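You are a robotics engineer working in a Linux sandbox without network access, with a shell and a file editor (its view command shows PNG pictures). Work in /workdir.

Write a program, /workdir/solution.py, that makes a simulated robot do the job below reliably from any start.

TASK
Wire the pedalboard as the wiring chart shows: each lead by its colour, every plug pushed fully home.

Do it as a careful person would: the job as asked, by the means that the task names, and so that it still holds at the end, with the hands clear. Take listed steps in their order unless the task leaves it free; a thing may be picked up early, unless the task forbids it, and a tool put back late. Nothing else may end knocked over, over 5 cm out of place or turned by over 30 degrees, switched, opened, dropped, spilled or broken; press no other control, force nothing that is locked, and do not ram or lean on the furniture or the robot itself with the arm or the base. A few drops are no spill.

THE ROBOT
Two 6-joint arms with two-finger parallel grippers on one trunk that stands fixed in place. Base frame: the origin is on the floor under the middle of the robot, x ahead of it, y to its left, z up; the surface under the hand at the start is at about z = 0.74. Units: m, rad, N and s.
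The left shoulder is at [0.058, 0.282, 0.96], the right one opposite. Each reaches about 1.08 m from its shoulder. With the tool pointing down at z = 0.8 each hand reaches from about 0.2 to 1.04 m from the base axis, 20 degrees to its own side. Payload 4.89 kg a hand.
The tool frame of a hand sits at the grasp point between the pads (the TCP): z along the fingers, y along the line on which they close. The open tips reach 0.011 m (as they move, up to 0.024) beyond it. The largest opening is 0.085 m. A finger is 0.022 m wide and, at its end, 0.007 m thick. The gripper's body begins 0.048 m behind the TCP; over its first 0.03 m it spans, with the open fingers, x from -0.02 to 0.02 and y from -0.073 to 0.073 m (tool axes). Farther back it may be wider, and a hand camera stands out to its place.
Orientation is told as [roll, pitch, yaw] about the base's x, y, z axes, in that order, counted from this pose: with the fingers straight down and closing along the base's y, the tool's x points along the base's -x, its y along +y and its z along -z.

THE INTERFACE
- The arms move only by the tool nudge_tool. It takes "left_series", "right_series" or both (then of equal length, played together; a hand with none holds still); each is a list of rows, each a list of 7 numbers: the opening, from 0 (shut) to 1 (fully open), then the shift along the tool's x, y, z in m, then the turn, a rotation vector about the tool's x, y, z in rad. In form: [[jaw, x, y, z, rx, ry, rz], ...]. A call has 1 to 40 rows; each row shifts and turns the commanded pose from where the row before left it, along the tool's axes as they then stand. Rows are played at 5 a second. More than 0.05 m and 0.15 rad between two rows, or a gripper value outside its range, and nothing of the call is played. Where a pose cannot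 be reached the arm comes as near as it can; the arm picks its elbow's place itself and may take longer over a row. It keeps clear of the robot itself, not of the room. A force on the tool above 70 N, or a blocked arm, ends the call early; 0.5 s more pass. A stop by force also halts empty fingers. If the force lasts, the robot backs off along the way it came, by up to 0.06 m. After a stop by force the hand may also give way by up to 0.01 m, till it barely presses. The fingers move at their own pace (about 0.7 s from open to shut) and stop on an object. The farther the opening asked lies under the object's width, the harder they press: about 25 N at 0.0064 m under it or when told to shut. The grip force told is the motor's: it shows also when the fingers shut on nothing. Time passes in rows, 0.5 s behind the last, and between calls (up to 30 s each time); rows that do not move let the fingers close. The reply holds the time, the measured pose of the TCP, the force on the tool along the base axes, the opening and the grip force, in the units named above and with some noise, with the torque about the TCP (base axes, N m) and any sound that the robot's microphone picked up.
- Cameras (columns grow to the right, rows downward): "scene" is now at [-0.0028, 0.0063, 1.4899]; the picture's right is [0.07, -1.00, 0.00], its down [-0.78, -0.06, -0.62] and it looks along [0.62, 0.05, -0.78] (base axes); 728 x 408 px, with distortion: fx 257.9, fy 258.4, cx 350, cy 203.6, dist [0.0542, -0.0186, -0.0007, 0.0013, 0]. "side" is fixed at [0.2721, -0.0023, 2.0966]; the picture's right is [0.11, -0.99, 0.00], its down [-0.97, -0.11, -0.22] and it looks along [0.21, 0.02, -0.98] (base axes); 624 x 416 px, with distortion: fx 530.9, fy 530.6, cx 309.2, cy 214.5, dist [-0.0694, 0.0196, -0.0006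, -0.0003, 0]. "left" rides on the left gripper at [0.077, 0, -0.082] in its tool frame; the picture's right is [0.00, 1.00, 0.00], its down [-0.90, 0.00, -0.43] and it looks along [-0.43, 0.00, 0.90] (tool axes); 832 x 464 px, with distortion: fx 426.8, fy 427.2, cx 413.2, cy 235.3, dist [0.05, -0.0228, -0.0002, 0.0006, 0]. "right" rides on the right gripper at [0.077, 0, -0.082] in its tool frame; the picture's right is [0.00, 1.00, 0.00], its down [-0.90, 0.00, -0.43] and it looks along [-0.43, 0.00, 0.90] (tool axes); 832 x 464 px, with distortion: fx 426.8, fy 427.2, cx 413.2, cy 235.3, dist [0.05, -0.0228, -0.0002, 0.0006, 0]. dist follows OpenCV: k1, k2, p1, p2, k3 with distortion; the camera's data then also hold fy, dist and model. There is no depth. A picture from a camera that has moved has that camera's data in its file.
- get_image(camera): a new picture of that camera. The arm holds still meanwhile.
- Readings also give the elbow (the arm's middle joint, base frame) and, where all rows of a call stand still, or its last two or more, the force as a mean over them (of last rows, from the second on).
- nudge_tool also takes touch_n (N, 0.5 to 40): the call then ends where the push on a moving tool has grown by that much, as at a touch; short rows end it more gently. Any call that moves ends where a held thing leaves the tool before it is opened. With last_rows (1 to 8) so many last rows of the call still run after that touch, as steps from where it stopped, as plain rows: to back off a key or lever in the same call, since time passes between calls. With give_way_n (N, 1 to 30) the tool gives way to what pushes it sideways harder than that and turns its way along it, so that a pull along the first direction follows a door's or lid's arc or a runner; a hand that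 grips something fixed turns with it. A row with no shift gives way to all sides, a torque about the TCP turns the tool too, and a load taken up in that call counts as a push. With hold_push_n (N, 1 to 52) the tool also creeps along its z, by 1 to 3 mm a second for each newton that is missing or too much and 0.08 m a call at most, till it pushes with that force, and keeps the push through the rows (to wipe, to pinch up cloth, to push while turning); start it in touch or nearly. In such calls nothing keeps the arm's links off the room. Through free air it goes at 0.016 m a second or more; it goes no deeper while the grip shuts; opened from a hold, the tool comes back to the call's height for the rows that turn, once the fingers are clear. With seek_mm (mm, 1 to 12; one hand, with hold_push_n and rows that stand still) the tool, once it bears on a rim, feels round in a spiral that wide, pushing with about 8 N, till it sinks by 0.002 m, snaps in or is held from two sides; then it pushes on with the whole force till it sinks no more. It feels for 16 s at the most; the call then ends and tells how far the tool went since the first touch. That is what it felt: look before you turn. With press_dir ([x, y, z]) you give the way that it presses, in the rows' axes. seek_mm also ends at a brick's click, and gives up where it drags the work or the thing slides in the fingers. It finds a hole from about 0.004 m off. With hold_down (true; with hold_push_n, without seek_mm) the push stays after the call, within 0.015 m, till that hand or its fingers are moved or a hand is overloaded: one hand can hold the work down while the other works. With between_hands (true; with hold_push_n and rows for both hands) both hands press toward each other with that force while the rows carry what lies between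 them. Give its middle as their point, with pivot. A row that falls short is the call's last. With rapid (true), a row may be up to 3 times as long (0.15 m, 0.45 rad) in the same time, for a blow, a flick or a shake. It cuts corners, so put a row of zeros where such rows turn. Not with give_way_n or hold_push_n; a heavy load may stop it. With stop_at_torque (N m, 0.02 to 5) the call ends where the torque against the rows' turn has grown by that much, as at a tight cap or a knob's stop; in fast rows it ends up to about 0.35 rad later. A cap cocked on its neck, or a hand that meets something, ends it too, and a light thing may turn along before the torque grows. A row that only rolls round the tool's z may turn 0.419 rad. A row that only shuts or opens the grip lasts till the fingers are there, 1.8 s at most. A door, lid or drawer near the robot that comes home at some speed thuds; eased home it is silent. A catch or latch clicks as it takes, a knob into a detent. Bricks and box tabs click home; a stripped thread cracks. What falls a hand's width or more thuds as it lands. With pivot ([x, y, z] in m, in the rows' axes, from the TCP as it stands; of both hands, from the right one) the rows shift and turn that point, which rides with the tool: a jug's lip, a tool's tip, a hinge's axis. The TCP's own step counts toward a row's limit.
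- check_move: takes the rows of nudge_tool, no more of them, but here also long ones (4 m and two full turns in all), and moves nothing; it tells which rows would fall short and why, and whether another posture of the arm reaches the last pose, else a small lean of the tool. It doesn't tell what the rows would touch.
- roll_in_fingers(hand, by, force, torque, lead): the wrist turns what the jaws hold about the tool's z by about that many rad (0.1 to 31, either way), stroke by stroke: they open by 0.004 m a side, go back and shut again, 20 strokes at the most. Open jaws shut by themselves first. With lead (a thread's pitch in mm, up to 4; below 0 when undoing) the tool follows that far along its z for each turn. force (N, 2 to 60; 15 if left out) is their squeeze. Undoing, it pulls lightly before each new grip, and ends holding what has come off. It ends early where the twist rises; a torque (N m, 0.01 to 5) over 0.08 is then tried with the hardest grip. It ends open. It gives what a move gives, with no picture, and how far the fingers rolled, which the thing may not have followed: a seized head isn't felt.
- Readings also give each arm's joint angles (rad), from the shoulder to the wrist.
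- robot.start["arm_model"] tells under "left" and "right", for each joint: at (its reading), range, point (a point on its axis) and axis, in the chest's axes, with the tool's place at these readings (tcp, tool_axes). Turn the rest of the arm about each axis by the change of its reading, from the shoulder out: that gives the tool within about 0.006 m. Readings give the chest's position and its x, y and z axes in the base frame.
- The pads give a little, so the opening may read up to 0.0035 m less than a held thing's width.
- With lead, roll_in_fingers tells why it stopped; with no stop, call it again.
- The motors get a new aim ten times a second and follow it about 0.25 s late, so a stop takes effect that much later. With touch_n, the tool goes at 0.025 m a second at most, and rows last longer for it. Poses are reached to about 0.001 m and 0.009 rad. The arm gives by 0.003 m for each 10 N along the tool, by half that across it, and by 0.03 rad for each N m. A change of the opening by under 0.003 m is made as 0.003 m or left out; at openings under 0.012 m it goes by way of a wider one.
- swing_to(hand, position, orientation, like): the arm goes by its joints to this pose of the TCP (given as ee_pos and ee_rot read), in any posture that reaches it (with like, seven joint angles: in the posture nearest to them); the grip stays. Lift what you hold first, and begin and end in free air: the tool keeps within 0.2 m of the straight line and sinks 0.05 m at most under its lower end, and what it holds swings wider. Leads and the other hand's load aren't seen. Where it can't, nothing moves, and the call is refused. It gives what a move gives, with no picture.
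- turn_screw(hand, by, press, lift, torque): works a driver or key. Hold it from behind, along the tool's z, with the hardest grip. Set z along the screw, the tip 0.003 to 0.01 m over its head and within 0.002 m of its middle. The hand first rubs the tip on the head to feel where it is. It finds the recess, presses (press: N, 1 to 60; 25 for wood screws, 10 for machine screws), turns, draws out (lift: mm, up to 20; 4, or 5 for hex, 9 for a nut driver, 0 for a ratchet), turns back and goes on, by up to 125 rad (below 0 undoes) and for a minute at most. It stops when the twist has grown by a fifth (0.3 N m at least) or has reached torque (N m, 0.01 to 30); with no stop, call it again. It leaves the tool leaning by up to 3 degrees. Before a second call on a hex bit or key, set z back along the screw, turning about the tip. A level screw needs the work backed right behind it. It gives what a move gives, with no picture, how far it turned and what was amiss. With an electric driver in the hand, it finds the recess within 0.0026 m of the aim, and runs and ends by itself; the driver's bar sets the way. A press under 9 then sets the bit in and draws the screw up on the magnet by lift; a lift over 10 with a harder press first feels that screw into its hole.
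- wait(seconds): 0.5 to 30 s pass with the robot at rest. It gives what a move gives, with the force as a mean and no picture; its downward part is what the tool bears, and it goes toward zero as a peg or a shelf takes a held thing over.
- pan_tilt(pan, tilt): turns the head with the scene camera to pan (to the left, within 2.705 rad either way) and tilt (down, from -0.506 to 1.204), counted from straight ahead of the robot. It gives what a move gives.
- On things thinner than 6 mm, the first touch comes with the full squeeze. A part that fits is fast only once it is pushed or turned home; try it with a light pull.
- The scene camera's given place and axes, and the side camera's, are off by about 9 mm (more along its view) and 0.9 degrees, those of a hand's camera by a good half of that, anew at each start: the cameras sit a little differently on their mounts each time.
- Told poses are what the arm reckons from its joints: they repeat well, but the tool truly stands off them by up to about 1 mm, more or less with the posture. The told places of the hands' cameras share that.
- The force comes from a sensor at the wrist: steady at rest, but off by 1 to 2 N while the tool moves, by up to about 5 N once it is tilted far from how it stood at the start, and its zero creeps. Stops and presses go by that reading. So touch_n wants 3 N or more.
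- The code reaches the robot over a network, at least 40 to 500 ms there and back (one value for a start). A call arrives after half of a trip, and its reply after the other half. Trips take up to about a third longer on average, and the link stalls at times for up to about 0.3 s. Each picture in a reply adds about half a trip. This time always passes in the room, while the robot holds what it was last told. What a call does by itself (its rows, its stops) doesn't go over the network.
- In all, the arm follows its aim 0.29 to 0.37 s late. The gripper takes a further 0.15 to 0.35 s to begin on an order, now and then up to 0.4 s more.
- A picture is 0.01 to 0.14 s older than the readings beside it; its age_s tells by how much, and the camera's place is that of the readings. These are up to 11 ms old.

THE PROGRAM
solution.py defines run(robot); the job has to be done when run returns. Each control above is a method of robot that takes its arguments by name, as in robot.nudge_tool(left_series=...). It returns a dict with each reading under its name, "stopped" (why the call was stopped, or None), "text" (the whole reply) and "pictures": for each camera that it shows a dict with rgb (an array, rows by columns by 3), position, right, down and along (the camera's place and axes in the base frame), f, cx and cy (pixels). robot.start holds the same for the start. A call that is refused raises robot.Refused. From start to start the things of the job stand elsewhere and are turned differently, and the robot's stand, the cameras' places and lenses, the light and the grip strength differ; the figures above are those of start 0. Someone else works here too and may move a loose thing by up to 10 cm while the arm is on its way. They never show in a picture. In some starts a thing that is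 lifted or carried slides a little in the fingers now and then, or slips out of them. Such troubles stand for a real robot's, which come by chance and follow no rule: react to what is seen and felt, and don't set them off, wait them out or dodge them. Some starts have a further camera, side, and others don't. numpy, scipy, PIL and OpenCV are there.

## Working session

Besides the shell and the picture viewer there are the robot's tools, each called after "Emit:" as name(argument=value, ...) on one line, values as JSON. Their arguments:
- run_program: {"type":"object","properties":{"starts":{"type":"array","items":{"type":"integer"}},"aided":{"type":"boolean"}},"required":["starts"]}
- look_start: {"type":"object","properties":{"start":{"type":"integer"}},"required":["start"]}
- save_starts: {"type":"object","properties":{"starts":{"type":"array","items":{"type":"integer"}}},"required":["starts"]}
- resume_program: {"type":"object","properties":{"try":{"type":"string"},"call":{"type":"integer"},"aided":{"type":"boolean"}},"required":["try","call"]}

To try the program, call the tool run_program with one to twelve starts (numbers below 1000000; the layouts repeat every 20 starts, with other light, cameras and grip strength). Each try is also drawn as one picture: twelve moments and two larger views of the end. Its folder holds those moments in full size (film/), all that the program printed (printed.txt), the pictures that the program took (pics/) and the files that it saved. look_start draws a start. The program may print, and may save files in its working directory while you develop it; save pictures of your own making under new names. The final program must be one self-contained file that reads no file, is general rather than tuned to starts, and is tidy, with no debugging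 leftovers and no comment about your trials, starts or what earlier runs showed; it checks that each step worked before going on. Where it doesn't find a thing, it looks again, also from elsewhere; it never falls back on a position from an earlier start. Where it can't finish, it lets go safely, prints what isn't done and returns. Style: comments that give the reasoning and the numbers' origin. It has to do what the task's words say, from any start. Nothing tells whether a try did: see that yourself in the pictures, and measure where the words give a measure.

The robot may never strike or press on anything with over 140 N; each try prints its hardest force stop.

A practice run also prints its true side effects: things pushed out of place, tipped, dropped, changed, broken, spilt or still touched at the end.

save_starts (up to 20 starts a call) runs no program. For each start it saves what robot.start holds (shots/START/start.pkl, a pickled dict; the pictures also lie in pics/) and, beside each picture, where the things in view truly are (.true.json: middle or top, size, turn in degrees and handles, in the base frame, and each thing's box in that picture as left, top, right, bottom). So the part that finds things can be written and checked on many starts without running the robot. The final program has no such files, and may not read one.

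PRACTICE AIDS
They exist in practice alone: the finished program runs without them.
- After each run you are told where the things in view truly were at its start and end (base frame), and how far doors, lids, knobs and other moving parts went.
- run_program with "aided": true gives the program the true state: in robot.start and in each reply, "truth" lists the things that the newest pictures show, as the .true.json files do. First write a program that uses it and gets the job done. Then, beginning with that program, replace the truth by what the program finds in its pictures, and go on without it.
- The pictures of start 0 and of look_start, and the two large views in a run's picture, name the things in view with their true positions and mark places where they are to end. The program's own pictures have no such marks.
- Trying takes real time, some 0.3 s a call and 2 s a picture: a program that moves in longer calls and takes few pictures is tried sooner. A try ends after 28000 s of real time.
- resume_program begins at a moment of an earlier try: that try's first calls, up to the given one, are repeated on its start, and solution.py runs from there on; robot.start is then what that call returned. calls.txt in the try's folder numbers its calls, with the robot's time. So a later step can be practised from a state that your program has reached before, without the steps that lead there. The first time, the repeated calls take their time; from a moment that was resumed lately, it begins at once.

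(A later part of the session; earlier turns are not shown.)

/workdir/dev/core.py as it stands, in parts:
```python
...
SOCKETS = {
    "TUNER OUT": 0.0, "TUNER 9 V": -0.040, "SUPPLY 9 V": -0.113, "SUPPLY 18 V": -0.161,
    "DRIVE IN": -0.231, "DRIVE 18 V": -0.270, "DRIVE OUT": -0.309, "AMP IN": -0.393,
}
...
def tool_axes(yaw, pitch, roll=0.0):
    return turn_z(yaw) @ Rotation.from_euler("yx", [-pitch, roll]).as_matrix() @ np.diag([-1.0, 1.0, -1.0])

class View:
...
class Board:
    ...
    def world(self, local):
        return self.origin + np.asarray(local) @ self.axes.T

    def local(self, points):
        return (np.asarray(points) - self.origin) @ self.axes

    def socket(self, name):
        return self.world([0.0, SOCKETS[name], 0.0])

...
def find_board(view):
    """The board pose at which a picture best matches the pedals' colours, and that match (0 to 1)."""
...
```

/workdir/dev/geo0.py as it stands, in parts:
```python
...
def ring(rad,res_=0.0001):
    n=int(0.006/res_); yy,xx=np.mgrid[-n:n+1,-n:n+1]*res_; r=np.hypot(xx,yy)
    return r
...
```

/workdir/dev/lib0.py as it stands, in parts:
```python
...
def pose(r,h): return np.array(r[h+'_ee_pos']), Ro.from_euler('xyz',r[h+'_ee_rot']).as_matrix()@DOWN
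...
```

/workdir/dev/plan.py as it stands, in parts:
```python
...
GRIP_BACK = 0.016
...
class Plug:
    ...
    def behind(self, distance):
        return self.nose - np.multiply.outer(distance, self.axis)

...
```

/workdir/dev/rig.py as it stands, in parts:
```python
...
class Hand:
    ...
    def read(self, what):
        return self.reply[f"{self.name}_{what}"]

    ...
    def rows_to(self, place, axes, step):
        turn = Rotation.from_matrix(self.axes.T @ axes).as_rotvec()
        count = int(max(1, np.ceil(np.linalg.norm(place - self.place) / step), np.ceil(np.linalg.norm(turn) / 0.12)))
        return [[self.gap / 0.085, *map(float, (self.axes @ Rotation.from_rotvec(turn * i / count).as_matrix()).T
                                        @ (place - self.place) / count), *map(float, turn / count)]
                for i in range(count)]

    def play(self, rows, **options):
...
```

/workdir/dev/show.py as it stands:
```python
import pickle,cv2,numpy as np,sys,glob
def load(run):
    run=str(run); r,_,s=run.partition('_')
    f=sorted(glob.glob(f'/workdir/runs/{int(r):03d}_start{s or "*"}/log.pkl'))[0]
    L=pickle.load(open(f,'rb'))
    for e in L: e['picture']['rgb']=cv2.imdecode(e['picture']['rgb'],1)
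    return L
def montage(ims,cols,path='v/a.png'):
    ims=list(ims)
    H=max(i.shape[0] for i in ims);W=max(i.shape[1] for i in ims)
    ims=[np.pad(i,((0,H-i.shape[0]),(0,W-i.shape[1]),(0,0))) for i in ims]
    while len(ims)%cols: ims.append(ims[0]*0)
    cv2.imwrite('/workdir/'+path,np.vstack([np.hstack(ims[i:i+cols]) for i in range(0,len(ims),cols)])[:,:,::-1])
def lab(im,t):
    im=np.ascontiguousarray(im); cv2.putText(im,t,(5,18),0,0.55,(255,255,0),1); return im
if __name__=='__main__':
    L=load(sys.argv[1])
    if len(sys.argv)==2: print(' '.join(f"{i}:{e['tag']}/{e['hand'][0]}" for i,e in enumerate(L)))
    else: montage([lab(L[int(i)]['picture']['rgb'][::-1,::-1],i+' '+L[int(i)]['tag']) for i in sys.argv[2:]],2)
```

View /workdir/v/a.png

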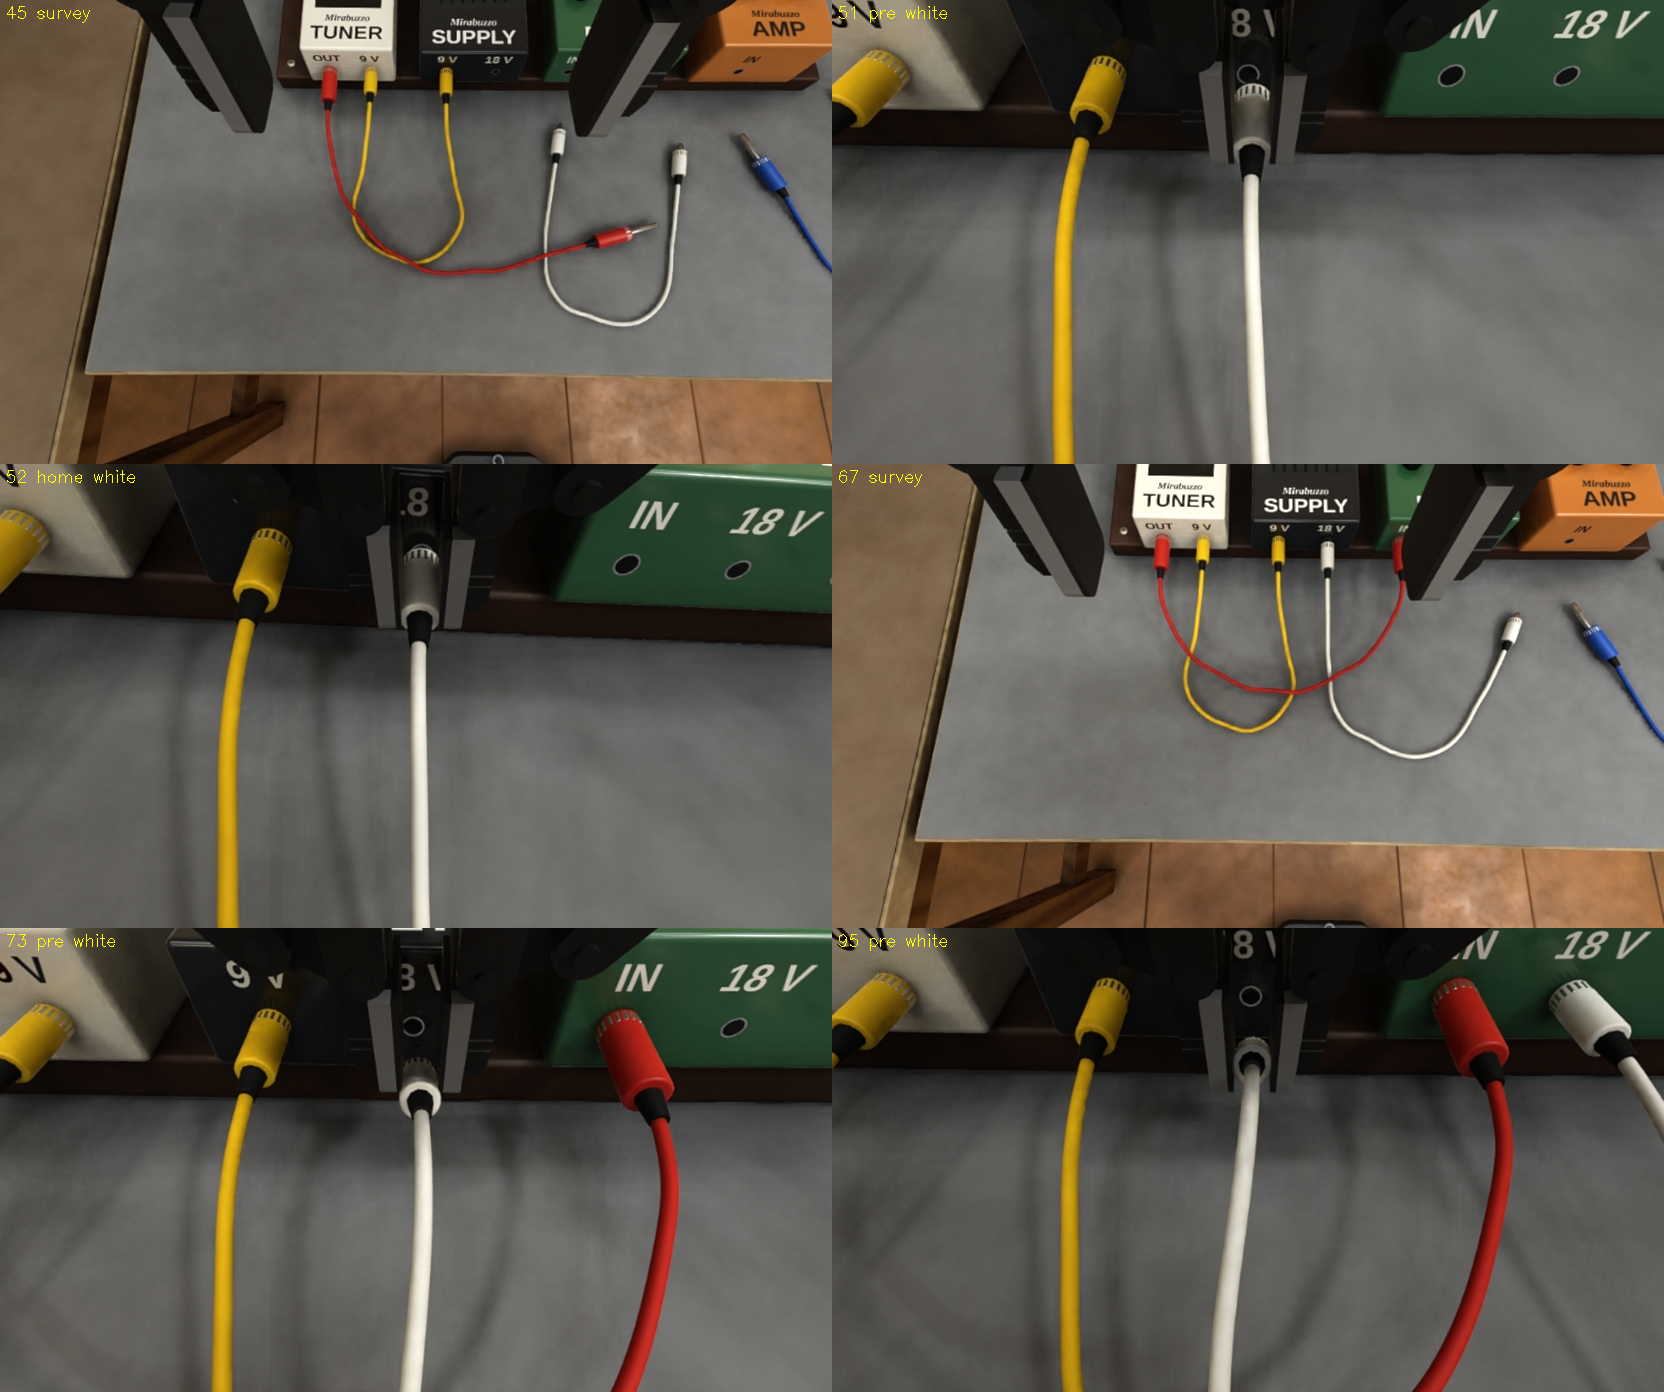

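```bash
cd /workdir; python3 - <<'E'
import sys; sys.path.insert(0,'/workdir/dev')
from show import *; from core import *
import json
np.set_printoptions(precision=4,suppress=True,linewidth=200)
print(open('shots/0/pics/000_scene.true.json').read()[:900] if 0 else '')
for s in (0,8,13,16,18):
    L=load(f'6_{s}')
    T={}
    for e in L[-4:]:
        for t in e['truth']:
            T[(t['name'],round(t['centre'][1],2))]=t
    print(s,[ (k[0],T[k].get('centre'),T[k].get('yaw'),T[k].get('tilt')) for k in sorted(T,key=lambda k:-k[1]) if 'plug' in k[0]])
print([t for t in L[-1]['truth'] if 'plug' not in t['name']])
E
```

```text
0 [('red plug', [0.676, 0.22, 0.781], -90.0, 90), ('yellow plug', [0.67, 0.18, 0.781], -91.0, 91), ('yellow plug', [0.669, 0.107, 0.78], -89.0, 92), ('white plug', [0.67, 0.059, 0.781], -91.0, 90), ('red plug', [0.676, -0.011, 0.781], -90.0, 90), ('white plug', [0.67, -0.05, 0.781], -90.0, 90), ('blue plug', [0.676, -0.089, 0.781], -90.0, 90), ('blue plug', [0.676, -0.173, 0.781], -90.0, 90)]
8 [('yellow plug', [0.82, 0.08, 0.781], -90.0, 90), ('yellow plug', [0.815, 0.007, 0.78], -90.0, 93), ('red plug', [0.743, -0.067, 0.747], -78.0, 90), ('white plug', [0.776, -0.129, 0.746], -81.0, 90), ('red plug', [0.769, -0.185, 0.747], -78.0, 90), ('blue plug', [0.652, -0.181, 0.747], -77.0, 87), ('white plug', [0.795, -0.248, 0.746], -82.0, 90), ('blue plug', [0.68, -0.296, 0.747], -76.0, 90)]
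13 [('red plug', [0.826, 0.27, 0.781], -90.0, 90), ('yellow plug', [0.82, 0.23, 0.781], -90.0, 90), ('yellow plug', [0.82, 0.157, 0.781], -91.0, 88), ('white plug', [0.82, 0.109, 0.781], -91.0, 89), ('red plug', [0.826, 0.039, 0.781], -90.0, 90), ('white plug', [0.82, 0.0, 0.781], -90.0, 89), ('blue plug', [0.826, -0.039, 0.781], -90.0, 90), ('blue plug', [0.826, -0.123, 0.781], -90.0, 90)]
16 [('red plug', [0.826, 0.17, 0.781], -90.0, 90), ('yellow plug', [0.82, 0.13, 0.781], -90.0, 90), ('yellow plug', [0.82, 0.057, 0.781], -90.0, 90), ('white plug', [0.82, 0.009, 0.781], -90.0, 90), ('red plug', [0.826, -0.061, 0.781], -90.0, 90), ('white plug', [0.82, -0.1, 0.781], -90.0, 90), ('blue plug', [0.826, -0.139, 0.781], -90.0, 90), ('blue plug', [0.826, -0.223, 0.781], -90.0, 90)]
18 [('red plug', [0.726, 0.27, 0.781], -90.0, 90), ('yellow plug', [0.719, 0.23, 0.782], -90.0, 88), ('yellow plug', [0.72, 0.157, 0.781], -91.0, 90), ('white plug', [0.714, 0.109, 0.782], -89.0, 86), ('red plug', [0.726, 0.039, 0.781], -90.0, 90), ('white plug', [0.719, 0.0, 0.782], -90.0, 88), ('blue plug', [0.651, -0.157, 0.747], -65.0, 90), ('blue plug', [0.702, -0.265, 0.747], -65.0, 90)]
[{'name': 'yellow lead', 'centre': [0.615, 0.193, 0.761], 'corners': [[0.571, 0.234, 0.748], [0.563, 0.157, 0.746], [0.699, 0.157, 0.781], [0.699, 0.23, 0.782]], 'top_z': 0.782}, {'name': 'red lead', 'centre': [0.624, 0.155, 0.767], 'corners': [[0.618, 0.239, 0.768], [0.619, 0.071, 0.765], [0.691, 0.039, 0.781], [0.691, 0.27, 0.781]], 'top_z': 0.781}, {'name': 'white lead', 'centre': [0.613, 0.052, 0.761], 'corners': [[0.564, 0.092, 0.743], [0.567, 0.01, 0.748], [0.699, 0.0, 0.782], [0.693, 0.109, 0.784]], 'top_z': 0.784}, {'name': 'blue lead', 'centre': [0.571, -0.261, 0.743], 'corners': [[0.516, -0.243, 0.742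], [0.54, -0.315, 0.742], [0.671, -0.28, 0.747], [0.619, -0.172, 0.747]], 'top_z': 0.747}, {'name': 'wiring chart', 'centre': [0.956, 0.055, 0.885], 'size': [0.42, 0.136, 0.29], 'yaw': -90.0, 'tilt': 0, 'foot_top_z': [0.74, 1.03]}, {'name': 'flannel', 'centre': [0.668, -0.652, 0.764], 'corners': [[0.59, -0.553, 0.754], [0.662, -0.742, 0.741], [0.726, -0.692, 0.775], [0.656, -0.507, 0.741]], 'top_z': 0.818, 'own_corners': [[0.707, -0.652, 0.741], [0.662, -0.742, 0.741], [0.638, -0.685, 0.741], [0.656, -0.507, 0.741]], 'lies_open': 0.23}]
```

```bash
cd /workdir; grep -h "true-believed" runs/006_start{0,8,13,16}/printed.txt | cut -c1-90 | grep -v "w 0.0 " ; python3 - <<'E'
import sys; sys.path.insert(0,'/workdir/dev')
from show import *
ims=[]
for s in (0,13,16):
    L=load(f'6_{s}')
    seen=set()
    for e in L:
        if e['tag'].startswith('pre') and e['tag'] not in seen:
            seen.add(e['tag'])
            im=e['picture']['rgb'][::-1,::-1][10:220,360:480]
            ims.append(lab(cv2.resize(im,None,fx=2.5,fy=2.5,interpolation=cv2.INTER_CUBIC),f'{s}'))
montage(ims,6)
E
```

```text
    zt 0.7657 w 0.0121 0.0121 true-believed [-0.9 -0.6 -0.4] [ 0. -1.] [] None
    zt 0.7656 w 0.0139 0.0139 true-believed [ 0.2 -0.4 -0.8] [ 0. -1.] [] None
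    zt 0.7656 w 0.0121 0.0121 true-believed [-0.5 -0.1 -0.3] [0. 0.] [] None
    zt 0.765 w 0.0139 0.0139 true-believed [ 0.3 -0.4  0.2] [ 0. -1.] [] None
    zt 0.7653 w 0.0139 0.0139 true-believed [-0.9 -0.7  0.6] [0. 0.] [] None
    zt 0.7654 w 0.0139 0.0139 true-believed [-0.6 -0.4  0.4] [ 0. -2.] [] None
    zt 0 w 0.0116 0.0116 true-believed [ 3.9 -0.2 -0.6] [ 1. -5.] [] None
    zt 0.7655 w 0.0121 0.0121 true-believed [-0.7  0.1 -0.5] [-1.  0.] [] None
    zt 0.7653 w 0.0121 0.0121 true-believed [ 0.  -0.3 -0.2] [-1. -1.] [] None
    zt 0.766 w 0.012 0.012 true-believed [0.3 0.  0.3] [0. 0.] [] None
    zt 0.7659 w 0.012 0.012 true-believed [-0.2  0.4 -0.3] [1. 0.] [] None
    zt 0.7664 w 0.0121 0.0121 true-believed [ 0.4  0.4 -0.4] [0. 0.] [] None
    zt 0.7653 w 0.0121 0.0121 true-believed [ 0.3 -0.8  0.6] [-1.  0.] [] None
    zt 0.7665 w 0.0121 0.0121 true-believed [-0.3  0.8 -0.1] [0. 0.] [] None
    zt 0.7662 w 0.014 0.014 true-believed [ 0.3  0.1 -0.1] [0. 0.] [] None
    zt 0.7663 w 0.0121 0.0121 true-believed [-0.1  0.2  0.1] [-1.  1.] [] None
    zt 0.7654 w 0.014 0.014 true-believed [ 0.1 -0.   0.3] [-1.  0.] [] None
    zt 0.7652 w 0.014 0.014 true-believed [ 0.5 -0.2 -0.5] [ 0. -1.] [] None
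    zt 0.7652 w 0.014 0.014 true-believed [-0.5 -0.7 -0.1] [-1.  0.] [] None
    zt 0.7661 w 0.0141 0.0141 true-believed [-0.4 -0.3 -0.2] [0. 0.] [] None
    zt 0.766 w 0.0137 0.0137 true-believed [-0.   0.1  0.2] [0. 0.] [] None
    zt 0.7659 w 0.0118 0.0118 true-believed [0.2 0.4 0.2] [0. 0.] [] None
    zt 0.766 w 0.0118 0.0118 true-believed [ 0.2  0.1 -0.5] [0. 0.] [] None
    zt 0.7661 w 0.0118 0.0118 true-believed [-0.4 -0.5  0.2] [0. 0.] [] None
    zt 0.766 w 0.0118 0.0118 true-believed [-0.2 -0.5  0.4] [0. 0.] [] None
    zt 0.7659 w 0.0141 0.0141 true-believed [0.1 0.4 0. ] [0. 0.] [] None
    zt 0.7661 w 0.0141 0.0141 true-believed [-0.7 -0.1 -0.3] [0. 0.] [] None
```

View /workdir/v/a.png

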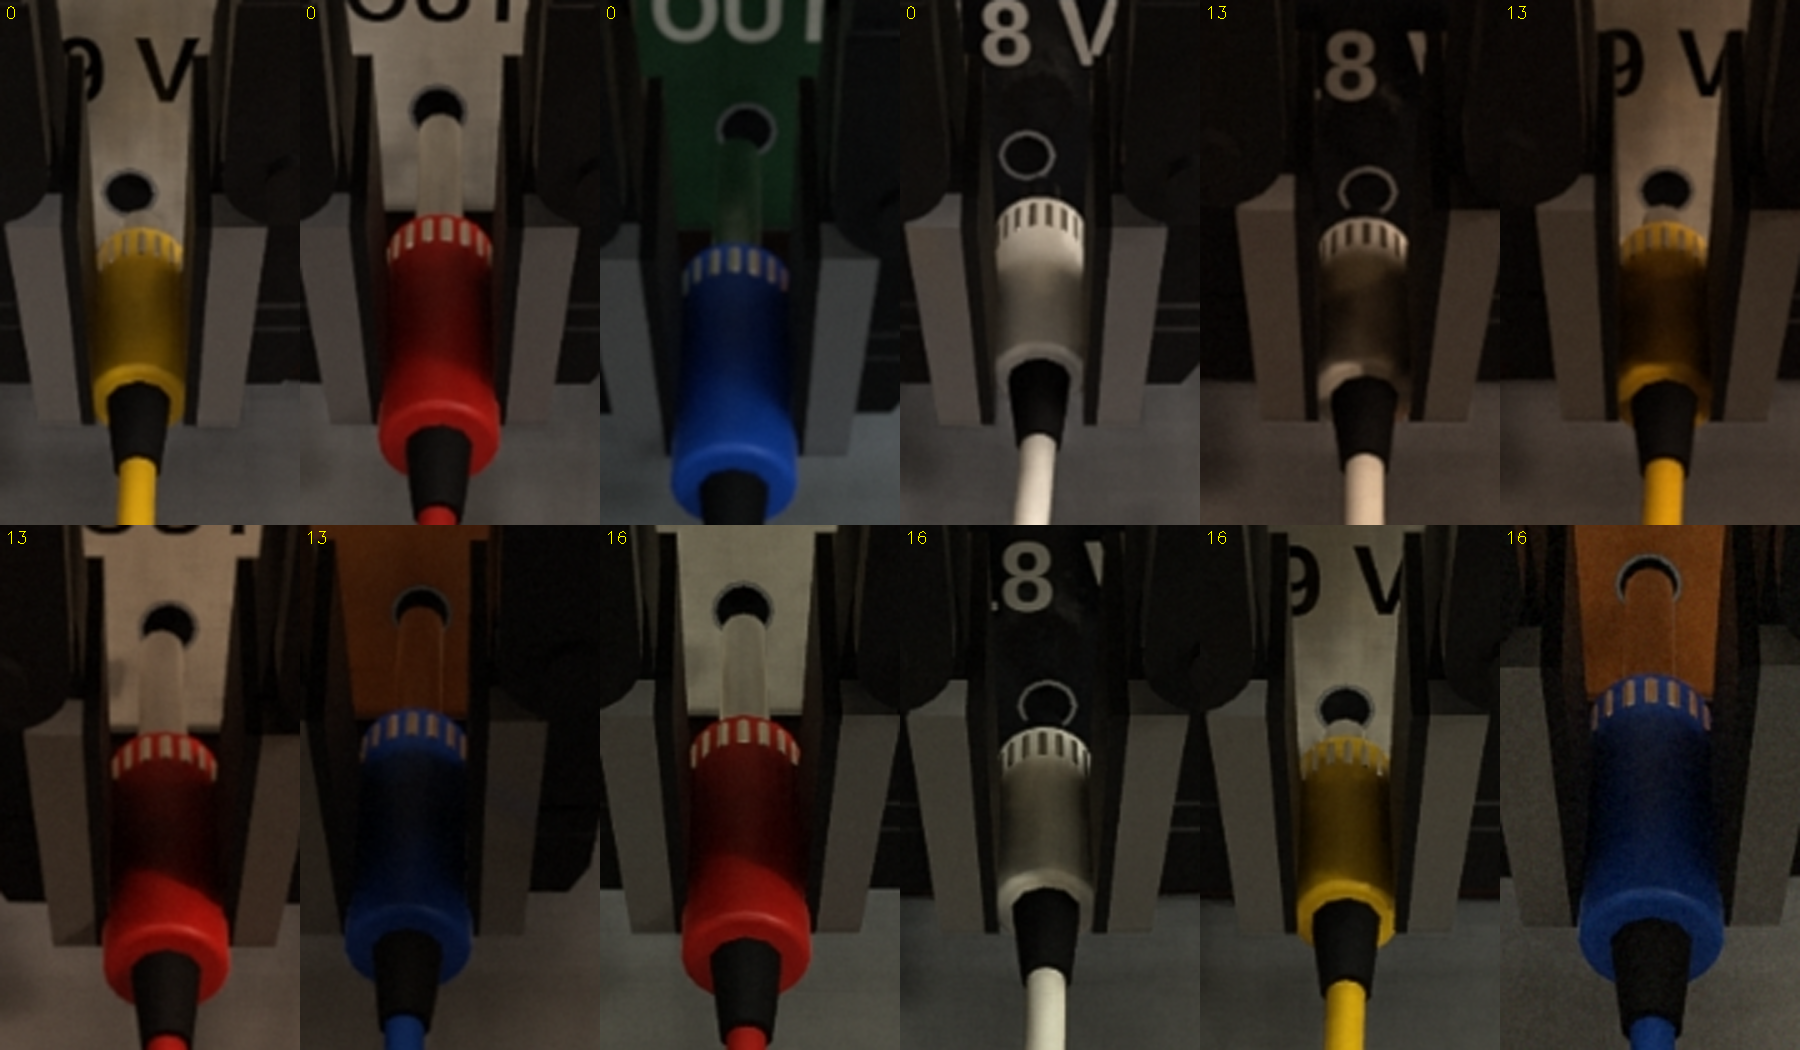

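```bash
cd /workdir; cp solution.py dev/aided2.py; cat > solution.py <<'E'
import sys; sys.path.insert(0,'/workdir/dev')
from plan import *
def run(robot):
    L=Hand(robot,'left')
    print(robot.start['text'][:900])
    b=Board(0.8323,0.1204,0.78,0.0002)
    p=Plug('white',b.world([-0.103,-0.228,-0.035]),np.radians(-13)); p=Plug('white',p.nose+p.axis*0.013,p.yaw)
    rows=L.rows_to(p.behind(GRIP_BACK-0.03)+UP*0.09,tool_axes(p.yaw,-0.25),0.04)
    print(robot.check_move(left_series=rows)['text'][:600])
    L.play(rows); print(L.reply['text'][:900])
E
python3 - <<'E'
import pickle,numpy as np
s=pickle.load(open('/workdir/shots/4/start.pkl','rb'))
for h in ('left',):
    m=s['arm_model'][h]
    print(m if not isinstance(m,dict) else {k:v for k,v in m.items()})
E
```

```text
{'at': [0.26913, 0.13928, 0.0, 1.71461, 1.85389, 1.57045, 0.26965], 'range': [[-2.96706, 2.96706], [-1.65806, 1.95477], [0.0, 0.0], [0.03491, 2.86234], [-1.15192, 4.76475], [-2.96706, 2.96706], [-3.05433, 3.05433]], 'point': [[0.06, 0.42, 0.0], [0.0233, 0.287, 0.0], [0.0233, 0.287, 0.0], [0.115, 0.3976, 0.4209], [0.4779, 0.2975, 0.3114], [0.4441, 0.1751, 0.3114], [0.5405, 0.1485, 0.2114]], 'axis': [[0.0, 0.0, -1.0], [0.2658, 0.964, 0.0], [0.0, 0.0, 0.0], [0.2658, 0.964, 0.0], [-0.2658, -0.964, 0.0], [0.964, -0.2658, 0.0], [0.0001, 0.0003, 1.0]], 'slides': [False, False, False, False, False, False, False], 'tcp': [0.5405, 0.1484, 0.0694], 'tool_axes': [[-1.0, -0.0006, 0.0001], [-0.0006, 1.0, -0.0003], [-0.0001, -0.0003, -1.0]]}
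```

Emit:
resume_program(try="006_start4", call=90)

```text
start 4: the program ran to its end; ended at 136 s after 2 calls; force stops 0; side effects: none; picture: runs/007_start4/film.png
truly, at the start (base frame, m): yellow lead middle [0.652, -0.006, 0.744]; yellow plug middle [0.719, 0.09, 0.746], turned -69.0 degrees; yellow plug middle [0.78, -0.016, 0.746], turned -65.0 degrees; red lead middle [0.641, -0.013, 0.743]; red plug middle [0.759, 0.05, 0.747], turned -87.0 degrees; red plug middle [0.757, -0.07, 0.747], turned -88.0 degrees; white lead middle [0.611, -0.141, 0.743]; white plug middle [0.729, -0.108, 0.746], turned -103.0 degrees; white plug middle [0.701, -0.225, 0.746], turned -103.0 degrees; blue lead middle [0.669, -0.35, 0.743]; blue plug middle [0.78, -0.28, 0.747], turned -85.0 degrees; blue plug middle [0.79, -0.399, 0.747], turned -85.0 degrees
truly, at the end (base frame, m): yellow lead middle [0.714, 0.046, 0.762]; yellow plug middle [0.82, 0.08, 0.781], turned -90.0 degrees; yellow plug middle [0.82, 0.007, 0.781], turned -90.0 degrees; red lead middle [0.641, -0.013, 0.743]; red plug middle [0.759, 0.05, 0.747], turned -87.0 degrees; red plug middle [0.757, -0.07, 0.747], turned -88.0 degrees; white lead middle [0.611, -0.141, 0.743]; white plug middle [0.729, -0.108, 0.746], turned -103.0 degrees; white plug middle [0.701, -0.225, 0.746], turned -103.0 degrees; blue lead middle [0.669, -0.35, 0.743]; blue plug middle [0.78, -0.28, 0.747], turned -85.0 degrees; blue plug middle [0.79, -0.399, 0.747], turned -85.0 degrees; wiring chart middle [1.055, -0.053, 0.885], turned -88.0 degrees
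time: 133.3
left_ee_pos: [0.6437, 0.0331, 1.049]
left_ee_rot: [0.002, 0.199, 0.0]
left_wrist_force: [0.6, 0.4, 0.2]
left_torque: [-0.06, 0.06, 0.0]
left_grip_width: 0.0852
left_finger_force: 0.1
left_joint angles: [0.368, 0.597, 0.0, 0.991, 1.4, 1.501, 0.361]
left_elbow: [0.2799, 0.328, 1.312]
right_ee_pos: [0.4511, -0.5002, 1.0293]
right_ee_rot: [0.005, -0.202, -0.002]
right_wrist_force: [0.4, -0.1, 0.1]
right_torque: [-0.01, 0.05, 0.0]
right_grip_width: 0.0852
right_finger_force: 0.0
right_joint angles: [-0.623, -0.361, 0.0, 2.21, 2.011, 1.449, -0.613]
right_elbow: [-0.0581, -0.3271, 1.3581]
right joints allow a turn about the tool's z of: [3.665, -2.443]
chest position: [0.0001, -0.0, 0.9601]
chest axes: [[1.0, -0.0001, 0.0], [0.0001, 1.0, 0.0], [0.0, 0.0, 1.0]]
head pan, tilt: [-0.283, 0.827]
left hand would fall short: row 8 (row 8: joint 3 at its end (1 is at the shoulder); short by 0.03 m and 0.017 rad; no clear posture reaches the last pose from here; it does with the tool turned by [-0.122, -0.506, 0.0] rad about the base axes)
time: 135.8
left_ee_pos: [0.7429, -0.0973, 0.8567]
left_ee_rot: [-0.003, 0.243, -0.204]
left_wrist_force: [0.2, 0.3, 0.1]
left_torque: [-0.04, 0.01, 0.01]
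left_grip_width: 0.0852
left_finger_force: 0.0
left_joint angles: [0.471, 1.358, 0.0, 0.045, 1.171, 1.503, 0.26]
left_elbow: [0.4269, 0.2251, 1.0499]
left hand out of reach, approached as far as the arm can: row 8 (row 8: joint 3 at its end (1 is at the shoulder); short by 0.03 m and 0.017 rad)
right_ee_pos: [0.451, -0.4998, 1.0289]
right_ee_rot: [0.0, -0.201, 0.0]
right_wrist_force: [-0.2, 0.1, 0.1]
right_torque: [-0.03, -0.02, -0.01]
right_grip_width: 0.0852
right_finger_force: 0.0
right_joint angles: [-0.62, -0.361, 0.0, 2.211, 2.014, 1.454, -0.609]
right_elbow: [-0.0581, -0.3271, 1.3581]
left joints allow a turn about the tool's z of: [3.316, -2.793]
chest position: [0.0001, -0.0, 0.9601]
chest axes: [[1.0, -0.0001, 0.0], [0.0001,
```

```bash
cd /workdir; ls shots/0 shots/0/pics; python3 - <<'E'
import sys; sys.path.insert(0,'/workdir/dev')
from core import *
import pickle,json,glob
np.set_printoptions(precision=2,suppress=True,linewidth=200)
for s in range(20):
    st=pickle.load(open(f'shots/{s}/start.pkl','rb'))
    sc,b=find_board(View(st['pictures']['scene']))
    T=json.load(open(glob.glob(f'shots/{s}/pics/*scene.true.json')[0]))
    T=T if isinstance(T,list) else T.get('things',T)
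    d=[min(np.hypot(p[0]-0.016-0.06,p[1]-0.42),np.hypot(p[0]-0.016-0.06,p[1]+0.42)) for p in map(b.socket,SOCKETS)]
    P=sorted([t for t in T if 'plug' in t['name']],key=lambda t:(t['name'],-t['centre'][1]))
    print(s,b.pose[:2],'far %.3f'%max(d),' '.join('%s%d,%d,%d'%(t['name'][0],*(b.local(t['centre'])[:2]*1000),t['yaw']+90) for t in P))
E
```

```text
shots/0:
pics
start.pkl

shots/0/pics:
000_left.json
000_left.png
000_left.true.json
000_right.json
000_right.png
000_right.true.json
000_scene.json
000_scene.png
000_scene.true.json
000_side.json
000_side.png
000_side.true.json
0 [0.69 0.22] far 0.745 b-90,-319,8 b-77,-439,8 r-85,-78,6 r-91,-196,-1 w-128,-117,-16 w-165,-236,-21 y-48,-21,0 y-54,-141,-1
1 [0.83 0.22] far 0.858 b-85,-321,-4 b-88,-441,-5 r-55,-92,-5 r-64,-211,-5 w-99,-255,-6 w-111,-375,-6 y-205,58,31 y-143,-43,31
2 [0.81 0.22] far 0.842 b-113,-315,31 b-54,-419,30 r-41,-137,1 r-44,-257,-1 w-25,-225,4 w-17,-344,4 y-113,20,-18 y-151,-92,-18
3 [0.75 0.11] far 0.790 b-69,-420,-1 b-70,-540,-1 r-128,-77,-2 r-131,-196,-4 w-116,-235,-14 w-144,-351,-14 y-211,-34,32 y-154,-138,33
4 [0.81 0.11] far 0.849 b-38,-390,5 b-29,-509,5 r-55,-60,3 r-58,-180,2 w-87,-217,-13 w-116,-334,-13 y-94,-19,21 y-34,-126,25
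5 [0.68 0.31] far 0.741 b-159,-335,5 b-152,-453,5 r-112,-73,-3 r-121,-193,-4 w-102,-131,-20 w-146,-242,-20 y-107,100,-39 y-184,8,-39
6 [0.76 0.26] far 0.798 b-40,-441,23 b6,-552,23 r-137,-185,23 r-89,-293,21 w-31,-231,-6 w-45,-348,-5 y-36,161,-1 y-38,41,-1
7 [0.89 0.22] far 0.917 b-117,-433,-9 b-137,-552,-9 r-116,-186,23 r-77,-298,19 w-77,-109,4 w-77,-229,4 y-54,144,-18 y-93,30,-18
8 [0.83 0.1 ] far 0.862 b-182,-283,13 b-156,-399,14 r-90,-170,12 r-65,-289,12 w-58,-233,9 w-40,-352,8 y-135,138,34 y-69,37,34
9 [0.7  0.16] far 0.754 b-122,-427,-2 b-128,-547,-2 r-88,-34,-4 r-99,-153,-4 w-62,-243,-15 w-97,-358,-15 y-237,22,25 y-192,-99,23
10 [0.84 0.28] far 0.869 b-91,-438,-12 b-116,-556,-12 r-67,-109,-3 r-72,-229,-3 w-138,-158,13 w-114,-274,11 y-192,56,3 y-187,-62,3
11 [0.87 0.31] far 0.900 b-58,-435,5 b-49,-554,5 r-57,-55,7 r-42,-174,6 w-37,-132,-13 w-70,-250,-13 y-20,112,-32 y-85,11,-32
12 [0.89 0.16] far 0.918 b-132,-416,-30 b-189,-522,-30 r-109,-61,-5 r-121,-182,-5 w-129,-224,18 w-92,-340,17 y-171,-11,-10 y-192,-128,-11
13 [0.81 0.27] far 0.846 b-41,-459,-14 b-69,-576,-14 r-36,-87,-37 r-101,-188,-35 w-55,-248,-12 w-79,-366,-12 y-88,-4,-19 y-121,-113,-19
14 [0.73 0.23] far 0.786 b-145,-414,-7 b-164,-532,-7 r-100,-55,7 r-89,-172,3 w-82,-119,6 w-73,-240,6 y-7,119,-26 y-63,13,-26
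15 [0.71 0.16] far 0.761 b-46,-320,3 b-43,-440,3 r-27,-50,-5 r-39,-169,-5 w-116,-141,1 w-122,-264,-1 y-96,17,-17 y-133,-96,-19
16 [0.83 0.18] far 0.855 b-123,-324,-38 b-198,-417,-38 r-95,-51,10 r-75,-170,10 w-124,-249,38 w-51,-344,38 y-9,135,-32 y-74,33,-32
17 [0.81 0.28] far 0.833 b-145,-352,14 b-114,-468,14 r-86,-108,1 r-82,-227,1 w-140,-156,11 w-117,-273,10 y-127,71,19 y-87,-42,19
18 [0.73 0.29] far 0.766 b-74,-442,25 b-24,-550,25 r-112,-197,-15 r-144,-313,-17 w-51,-244,-10 w-73,-362,-11 y-92,4,-3 y-98,-115,-3
19 [0.69 0.22] far 0.736 b-63,-394,0 b-64,-514,0 r-80,-81,-11 r-110,-197,-8 w-142,-150,4 w-135,-269,4 y-113,124,12 y-91,6,12
```

```bash
mkdir -p /workdir/src; cd /workdir/src; cat > p1_facts.py <<'E'
"""Wire the pedalboard: four leads, eight plugs, each pushed home in its socket.

The head camera finds the board, and the board's sockets then calibrate both hand cameras. From there
on the program works in rounds: survey the bench, choose the plug whose turn leaves the most room for
the rest, and seat it. Each round starts from new pictures, so whatever slipped, fell or was moved is
simply dealt with in a later one.

Lengths are in m, angles in rad. Unless said otherwise, places are in the board's frame: the origin on
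the bench below the TUNER OUT socket, x into the sockets, y to the left, z up.
"""
from collections import namedtuple
from functools import cached_property, lru_cache

import cv2
import numpy as np
from scipy.optimize import least_squares
from scipy.spatial.transform import Rotation

AHEAD, LEFT, UP = np.eye(3)

# The board's build, measured by triangulation in hand camera pictures.
BENCH_Z = 0.74  # In the base frame, from the task.
SOCKET_Z = 0.0412
SOCKET_Y = {
    "TUNER OUT": 0.0, "TUNER 9 V": -0.040, "SUPPLY 9 V": -0.113, "SUPPLY 18 V": -0.161,
    "DRIVE IN": -0.231, "DRIVE 18 V": -0.270, "DRIVE OUT": -0.309, "AMP IN": -0.393,
}
PEDALS = (  # Left edge, right edge, height, colour.
    (0.020, -0.063, 0.070, (200, 200, 185)),
    (-0.089, -0.187, 0.068, (35, 35, 38)),
    (-0.212, -0.328, 0.072, (45, 105, 60)),
    (-0.354, -0.454, 0.078, (185, 110, 45)),
)
PLANK_LEFT, PLANK_RIGHT, PLANK_HEIGHT = 0.04, -0.474, 0.025
MIDDLE = (PLANK_LEFT + PLANK_RIGHT) / 2

# The leads, measured likewise. A plug is a metal pin, a coloured body and a tapering black boot.
Kind = namedtuple("Kind", "radius body pin")
JACK = Kind(0.007, 0.034, 0.030)
BARREL = Kind(0.006, 0.026, 0.010)
BOOT, BOOT_RADIUS = 0.010, 0.0036
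CORD_LENGTH, CORD_RADIUS = 0.33, 0.002
SEAT = 0.0013  # The nose of a seated body lies this far behind the plane of the socket's ring.

# The wiring chart: each lead's plugs, its left socket and its right socket.
Lead = namedtuple("Lead", "kind sockets")
LEADS = {
    "red": Lead(JACK, ("TUNER OUT", "DRIVE IN")),
    "yellow": Lead(BARREL, ("TUNER 9 V", "SUPPLY 9 V")),
    "white": Lead(BARREL, ("SUPPLY 18 V", "DRIVE 18 V")),
    "blue": Lead(JACK, ("DRIVE OUT", "AMP IN")),
}

# The gripper.
FULL_GAP = 0.085
TIP = 0.024  # Nearly shut fingers reach this far beyond the TCP.
LEAN = 0.2  # Leaning forward keeps the hand off the pedals and adds 5 cm of reach.
GRIP_BACK = 0.016  # Half a finger's width and 5 mm of air to the pedal's face, counted from the nose.
PLAY = 0.010  # The open jaws leave 5 mm on each side of a body.


# ---------------------------------------------------------------- geometry

def unit(v):
    return v / np.linalg.norm(v, axis=-1, keepdims=True)


def turn_z(angle):
    return Rotation.from_rotvec(angle * UP).as_matrix()


def grid(origin, row_axis, rows, column_axis, columns):
    return origin + rows[:, None, None] * row_axis + columns[None, :, None] * column_axis


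def socket_place(name):
    return np.array([0.0, SOCKET_Y[name], SOCKET_Z])


class Pose(namedtuple("Pose", "place axes")):
    """A frame within another: its origin, and its axes as columns."""

    def outer(self, points):
        return self.place + np.asarray(points) @ self.axes.T

    def inner(self, points):
        return (np.asarray(points) - self.place) @ self.axes

    def then(self, pose):
        return Pose(self.outer(pose.place), self.axes @ pose.axes)

    def inverse(self):
        return Pose(self.inner(np.zeros(3)), self.axes.T)

    def shifted(self, by):
        return Pose(self.place + by, self.axes)


def tool_pose(place, yaw=0.0, lean=0.0):
    """The tool pointing down, leant forward and then turned about the vertical."""
    return Pose(np.asarray(place, float), Rotation.from_euler("yz", [np.pi - lean, yaw]).as_matrix())


def plug_axes(yaw, tilt):
    return Rotation.from_euler("yz", np.stack([-tilt, yaw], axis=-1)).as_matrix()


class Plug:
    """A plug of some lead. Its frame sits at the body's nose with x along the pin; tilt lifts the pin."""

    def __init__(self, colour, nose, yaw=0.0, tilt=0.0):
        self.colour, self.kind = colour, LEADS[colour].kind
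        self.nose, self.yaw, self.tilt = np.array(nose, float), (yaw + np.pi) % (2 * np.pi) - np.pi, tilt
        self.pose = Pose(self.nose, plug_axes(yaw, tilt))
        self.axis = self.pose.axes[:, 0]
        self.middle, self.tail = self.behind(self.kind.body / 2), self.behind(self.kind.body + BOOT)

    @classmethod
    def at(cls, colour, pose):
        x, y, z = pose.axes[:, 0]
        return cls(colour, pose.place, np.arctan2(y, x), np.arcsin(z))

    def behind(self, distance):
        return self.nose - np.multiply.outer(distance, self.axis)


def seated(colour, socket):
    return Plug(colour, socket_place(socket) + SEAT * AHEAD)
E
cat > p2_see.py <<'E'


# ---------------------------------------------------------------- pictures

class View:
    """A picture with its camera's pose in the frame `board`, corrected by the camera's `mount` error."""

    def __init__(self, picture, board=Pose(np.zeros(3), np.eye(3)), mount=np.zeros(6)):
        self.picture = picture
        self.rgb = np.asarray(picture["rgb"])
        told = Pose(np.asarray(picture["position"]), np.stack([picture[k] for k in ("right", "down", "along")], axis=1))
        self.camera = board.inverse().then(told).then(Pose(mount[:3], Rotation.from_rotvec(mount[3:]).as_matrix()))

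    def project(self, points):
        pic = self.picture
        q = self.camera.inner(points).astype(np.float32)
        depth = np.maximum(q[..., 2], 1e-3)
        x, y = q[..., 0] / depth, q[..., 1] / depth
        k1, k2, p1, p2, k3 = map(float, pic.get("dist", np.zeros(5)))
        r2 = np.minimum(x * x + y * y, 2.0)  # The lens model folds back far outside the picture.
        gain = 1 + r2 * (k1 + r2 * (k2 + r2 * k3))
        u = x * gain + 2 * p1 * x * y + p2 * (r2 + 2 * x * x)
        v = y * gain + p1 * (r2 + 2 * y * y) + 2 * p2 * x * y
        return np.stack([pic["f"] * u + pic["cx"], pic.get("fy", pic["f"]) * v + pic["cy"]], axis=-1)

    def sample(self, image, points, outside=0.0):
        """The image's values at a two-dimensional array of points."""
        return cv2.remap(image, self.project(points).astype(np.float32), None, cv2.INTER_LINEAR,
                         borderMode=cv2.BORDER_CONSTANT, borderValue=(outside,) * 4)

    def sees(self, points, margin=0):
        uv = self.project(points)
        return np.all((uv >= margin) & (uv < np.array(self.rgb.shape[1::-1]) - margin), axis=-1)

    @cached_property
    def tints(self):
        """For each lead, an image that is near 0 on the bench and 0.5 to 0.8 on that lead.

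        The grey bench gives the white balance. The colours are divided by the brightness, so that
        they hold in shadow; white has nothing but its brightness to go by.
        """
        rgb = cv2.GaussianBlur(self.rgb.astype(np.float32), (0, 0), 0.7)
        bench = grid(np.zeros(3), AHEAD, np.arange(-0.26, -0.01, 0.005), LEFT, MIDDLE + np.arange(-0.4, 0.4, 0.005))
        seen = self.sees(bench)
        grey = np.median(self.sample(rgb, bench)[seen] if seen.sum() > 50 else rgb.reshape(-1, 3), axis=0)
        r, g, b = cv2.split(rgb / np.maximum(grey, 1))
        value = np.maximum(np.maximum(r, g), b) + 0.25
        return {"red": (r - np.maximum(g, b)) / value, "yellow": (np.minimum(r, g) - b) / value,
                "white": np.log(np.minimum(np.minimum(r, g), b) * 0.8 + 0.2), "blue": (b - np.maximum(r, g)) / value}


def plug_edges(plug, view):
    """Where a view shows the plug's colour end: points and outward normals, in the plug's frame."""
    radius, body, _ = plug.kind
    eye = plug.pose.inner(view.camera.place)
    facing = np.arctan2(eye[2], eye[1])
    points, normals = [], []

    def spoke(angle):
        return np.stack([0 * angle, np.cos(facing + angle), np.sin(facing + angle)], axis=-1)

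    def arc(x, size, angles, outward):
        rim = x * AHEAD + size * spoke(angles)
        normal = unit(np.cross(spoke(angles + np.pi / 2), rim - eye))
        points.append(rim)
        normals.append(normal * np.sign(normal[:, :1]) * outward)

    for side in (-1, 1):
        normal = spoke(np.full(8, side * np.arccos(radius / np.hypot(*eye[1:]))))
        points.append(np.outer(np.linspace(-body + 0.002, -0.007, 8), AHEAD) + radius * normal)
        normals.append(normal)
    near, far = np.linspace(-0.9, 0.9, 8), np.pi + np.array([-1.3, -1.15, -1.0, 1.0, 1.15, 1.3])
    arc(0.0, radius, near if eye[0] < 0 else far, 1)
    if eye[0] < -body:
        arc(-body, radius, far, -1)
        arc(-body, BOOT_RADIUS, near[1:-1], -1)
    else:
        arc(-body, radius, near, -1)
    arc(-body - BOOT, CORD_RADIUS, near[2:-2], 1)
    return np.vstack(points), np.vstack(normals)


def edge_match(plug, views, offsets, width):
    """How well the plug's outline, moved by each row of offsets, lies on colour edges: 0 to about 1.

    An offset is a shift of the body's middle along the plug's axes, a yaw and a tilt.
    """
    axes = plug_axes(plug.yaw + offsets[:, 3], plug.tilt + offsets[:, 4])
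    noses = plug.middle + offsets[:, :3] @ plug.pose.axes.T + axes[:, :, 0] * plug.kind.body / 2
    matches = []
    for view in views:
        points, normals = plug_edges(plug, view)
        pixel = np.linalg.norm(plug.middle - view.camera.place) / view.picture["f"]
        step = max(width, pixel) * normals
        image = view.tints[plug.colour]
        if width > 1.5 * pixel:
            image = cv2.GaussianBlur(image, (0, 0), 0.6 * width / pixel)
        inside, outside = (view.sample(image, noses[:, None] + p @ axes.transpose(0, 2, 1))
                           for p in (points - step, points + step))
        matches.append(np.tanh((inside - outside) / 0.4).mean(axis=1))
    return np.mean(matches, axis=0)


def fit_plug(plug, views, spread):
    """The best matching pose near the given one, and its match (a cross-entropy search, coarse to fine)."""
    random = np.random.default_rng(0)
    covariance = np.diag(np.square(spread))
    for width in np.geomspace(max(spread[:3]) / 2, 0.0002, 14):
        offsets = random.multivariate_normal(np.zeros(5), covariance, 400, method="cholesky")
        best = offsets[np.argsort(edge_match(plug, views, offsets, width))[-40:]]
        covariance = 0.3 * covariance + 0.7 * best.T @ best / len(best)
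        *shift, yaw, tilt = best.mean(axis=0)
        moved = Plug(plug.colour, plug.middle + plug.pose.axes @ shift, plug.yaw + yaw, plug.tilt + tilt)
        plug = Plug(plug.colour, moved.behind(-plug.kind.body / 2), moved.yaw, moved.tilt)
    return plug, float(edge_match(plug, views, np.zeros((1, 5)), 0.001)[0])
E
cat > ../dev/lab.py <<'E'
import sys,glob; sys.path.insert(0,'/workdir/dev')
from show import load,montage,lab
for f in sorted(glob.glob('/workdir/src/p[1-4]*.py')): exec(compile(open(f).read(),f,'exec'))
np.set_printoptions(precision=1,suppress=True,linewidth=200)
def oldboard(e):
    x,y,z,yaw=e['board']; return Pose(np.array([x,y,z-SOCKET_Z]),turn_z(yaw))
def view_of(e): return View(e['picture'],oldboard(e) if not isinstance(e['board'],tuple) else Pose(*e['board']),e['mount'])
def true_board(L):
    b=np.mean([e['board'] for e in L if e['board'] is not None],axis=0)
    return Pose(np.array([round(b[0]-0.002,2)+0.002-0.0003,round(b[1],2),0.74]),np.eye(3))
def true_plugs(truth,B):
    out=[]
    for t in truth:
        if not t['name'].endswith(' plug'): continue
        c=t['name'].split()[0]; k=LEADS[c].kind
        p=Plug(c,B.inner(t['centre']),np.radians(t['yaw']+90),np.radians(t['tilt']-90))
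        out.append(Plug(c,p.behind(-(k.body+BOOT-k.pin)/2),p.yaw,p.tilt))
    return out
def overlay(view,plugs,box=70,scale=4,at=None):
    c=view.project(plugs[0].middle if at is None else at); x0,y0=int(c[0]-box*0.6),int(c[1]-box)
    im=np.pad(view.rgb,((200,200),(200,200),(0,0)))[y0+200:y0+200+2*box,x0+200:x0+200+int(1.2*box)]
    im=cv2.resize(im,None,fx=scale,fy=scale,interpolation=cv2.INTER_CUBIC)
    for p,col in zip(plugs,((0,255,0),(255,0,255))):
        for u in view.project(p.pose.outer(plug_edges(p,view)[0])):
            cv2.circle(im,(int((u[0]-x0+0.5)*scale),int((u[1]-y0+0.5)*scale)),1,col,-1)
    return im[::-1,::-1]
def diff(p,q):
    return np.r_[q.pose.inner(p.middle)*1000+[q.kind.body*500,0,0],np.degrees([(p.yaw-q.yaw+np.pi)%(2*np.pi)-np.pi,p.tilt-q.tilt])]
E
cat > ../dev/t2.py <<'E'
exec(open('/workdir/dev/lab.py').read())
import time
rng=np.random.default_rng(1)
ims=[];D={}
for s in (0,13,16,18):
    L=load(f'6_{s}'); B=true_board(L)
    for e in L:
        if not e['tag'].startswith('pre'): continue
        c=e['tag'].split()[1]; v=view_of(e)
        tcp=B.inner(e['tool'][0])
        q=min((p for p in true_plugs(e['truth'],B) if p.colour==c),key=lambda p:np.linalg.norm(p.middle-tcp))
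        if np.linalg.norm(q.middle-tcp)>0.04: continue
        q0=Plug(c,q.nose+rng.normal(size=3)*0.001,q.yaw,q.tilt+rng.normal()*0.03)
        t=time.time(); p,m=fit_plug(q0,[v],(0.002,0.001,0.002,0.02,0.06)); t=time.time()-t
        D.setdefault(c,[]).append(np.r_[diff(p,q),m*10])
        if s in (13,18): ims.append(lab(overlay(v,[p],box=75,scale=3),f'{m:.2f} {np.degrees(p.tilt):.0f}'))
print(t)
for c in D: print(c); print(np.array(D[c]).T)
montage(ims[:18],6)
E
cd ..; python3 dev/t2.py
```

```text
0.029613733291625977
yellow
[[ 1.3 -0.2  2.5  2.3  1.1  1.5  0.8  0.9]
 [ 0.3 -0.3  0.2  0.1  0.3  0.  -0.1  0.2]
 [-1.4  0.4 -3.1 -1.4 -2.  -1.6 -1.5 -1. ]
 [-0.9 -0.4 -0.2 -0.  -0.2  0.4 -0.2 -0. ]
 [-0.1  1.3  1.6  2.4  0.7  2.2  2.1  0. ]
 [ 6.8  7.2  4.9  4.8  6.4  6.6  7.1  6.7]]
red
[[ 1.9  1.9  1.3  2.6  2.3  1.7  1.8  3.3]
 [ 0.1  0.1  0.6 -0.1  0.  -0.5 -0.3 -0. ]
 [-1.7 -2.5 -1.9 -2.6 -2.  -2.7 -2.7 -2.2]
 [ 0.5 -0.3 -0.   0.5 -0.5 -0.2 -1.8  0.6]
 [ 1.9  2.8  2.2  2.6  2.2  3.   1.8  2.7]
 [ 7.4  7.9  6.7  7.6  7.4  8.   7.3  8.1]]
blue
[[ 2.5  1.8  3.   3.3  2.6  2.2]
 [ 0.1  0.7  0.4  0.3 -0.1  0.3]
 [-2.5 -2.1 -3.  -2.4 -2.7 -1.6]
 [ 0.  -0.1 -0.8  0.2 -0.1  0.2]
 [ 3.2  2.6  2.7  3.2  2.3  2.5]
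 [ 7.   7.1  7.1  6.8  7.3  7.1]]
white
[[  0.8   2.7   1.1   0.5  -0.1   5.7   3.6   3.3   2.1   3.    1.6   1.7   1.6   3.1]
 [ -0.1  -0.8   0.1   0.1   0.3   0.    1.2   0.8  -0.3   0.4   0.2   0.3   0.2   0.3]
 [ -1.5  -2.   -1.   -0.   -1.1  -5.9  -2.4  -2.9  -0.5  -2.4  -1.2  -1.   -4.4  -1.9]
 [ -2.   -0.8   0.7  -0.4   1.5   1.2   3.8   1.9  -3.5   1.6  -5.4  -3.2 -11.5  -1.9]
 [  1.6   2.1   0.9   0.3  -0.    4.2   4.    2.2   1.2   1.3   0.7   1.4 -13.4   1.9]
 [  8.6   8.5   8.6   4.2   4.3   7.6   7.8   8.7   8.7   8.4   9.7   8.9   6.8   8.9]]/workdir/src/p2_see.py:69: RuntimeWarning: invalid value encountered in arccos
  normal = spoke(np.full(8, side * np.arccos(radius / np.hypot(*eye[1:]))))
```

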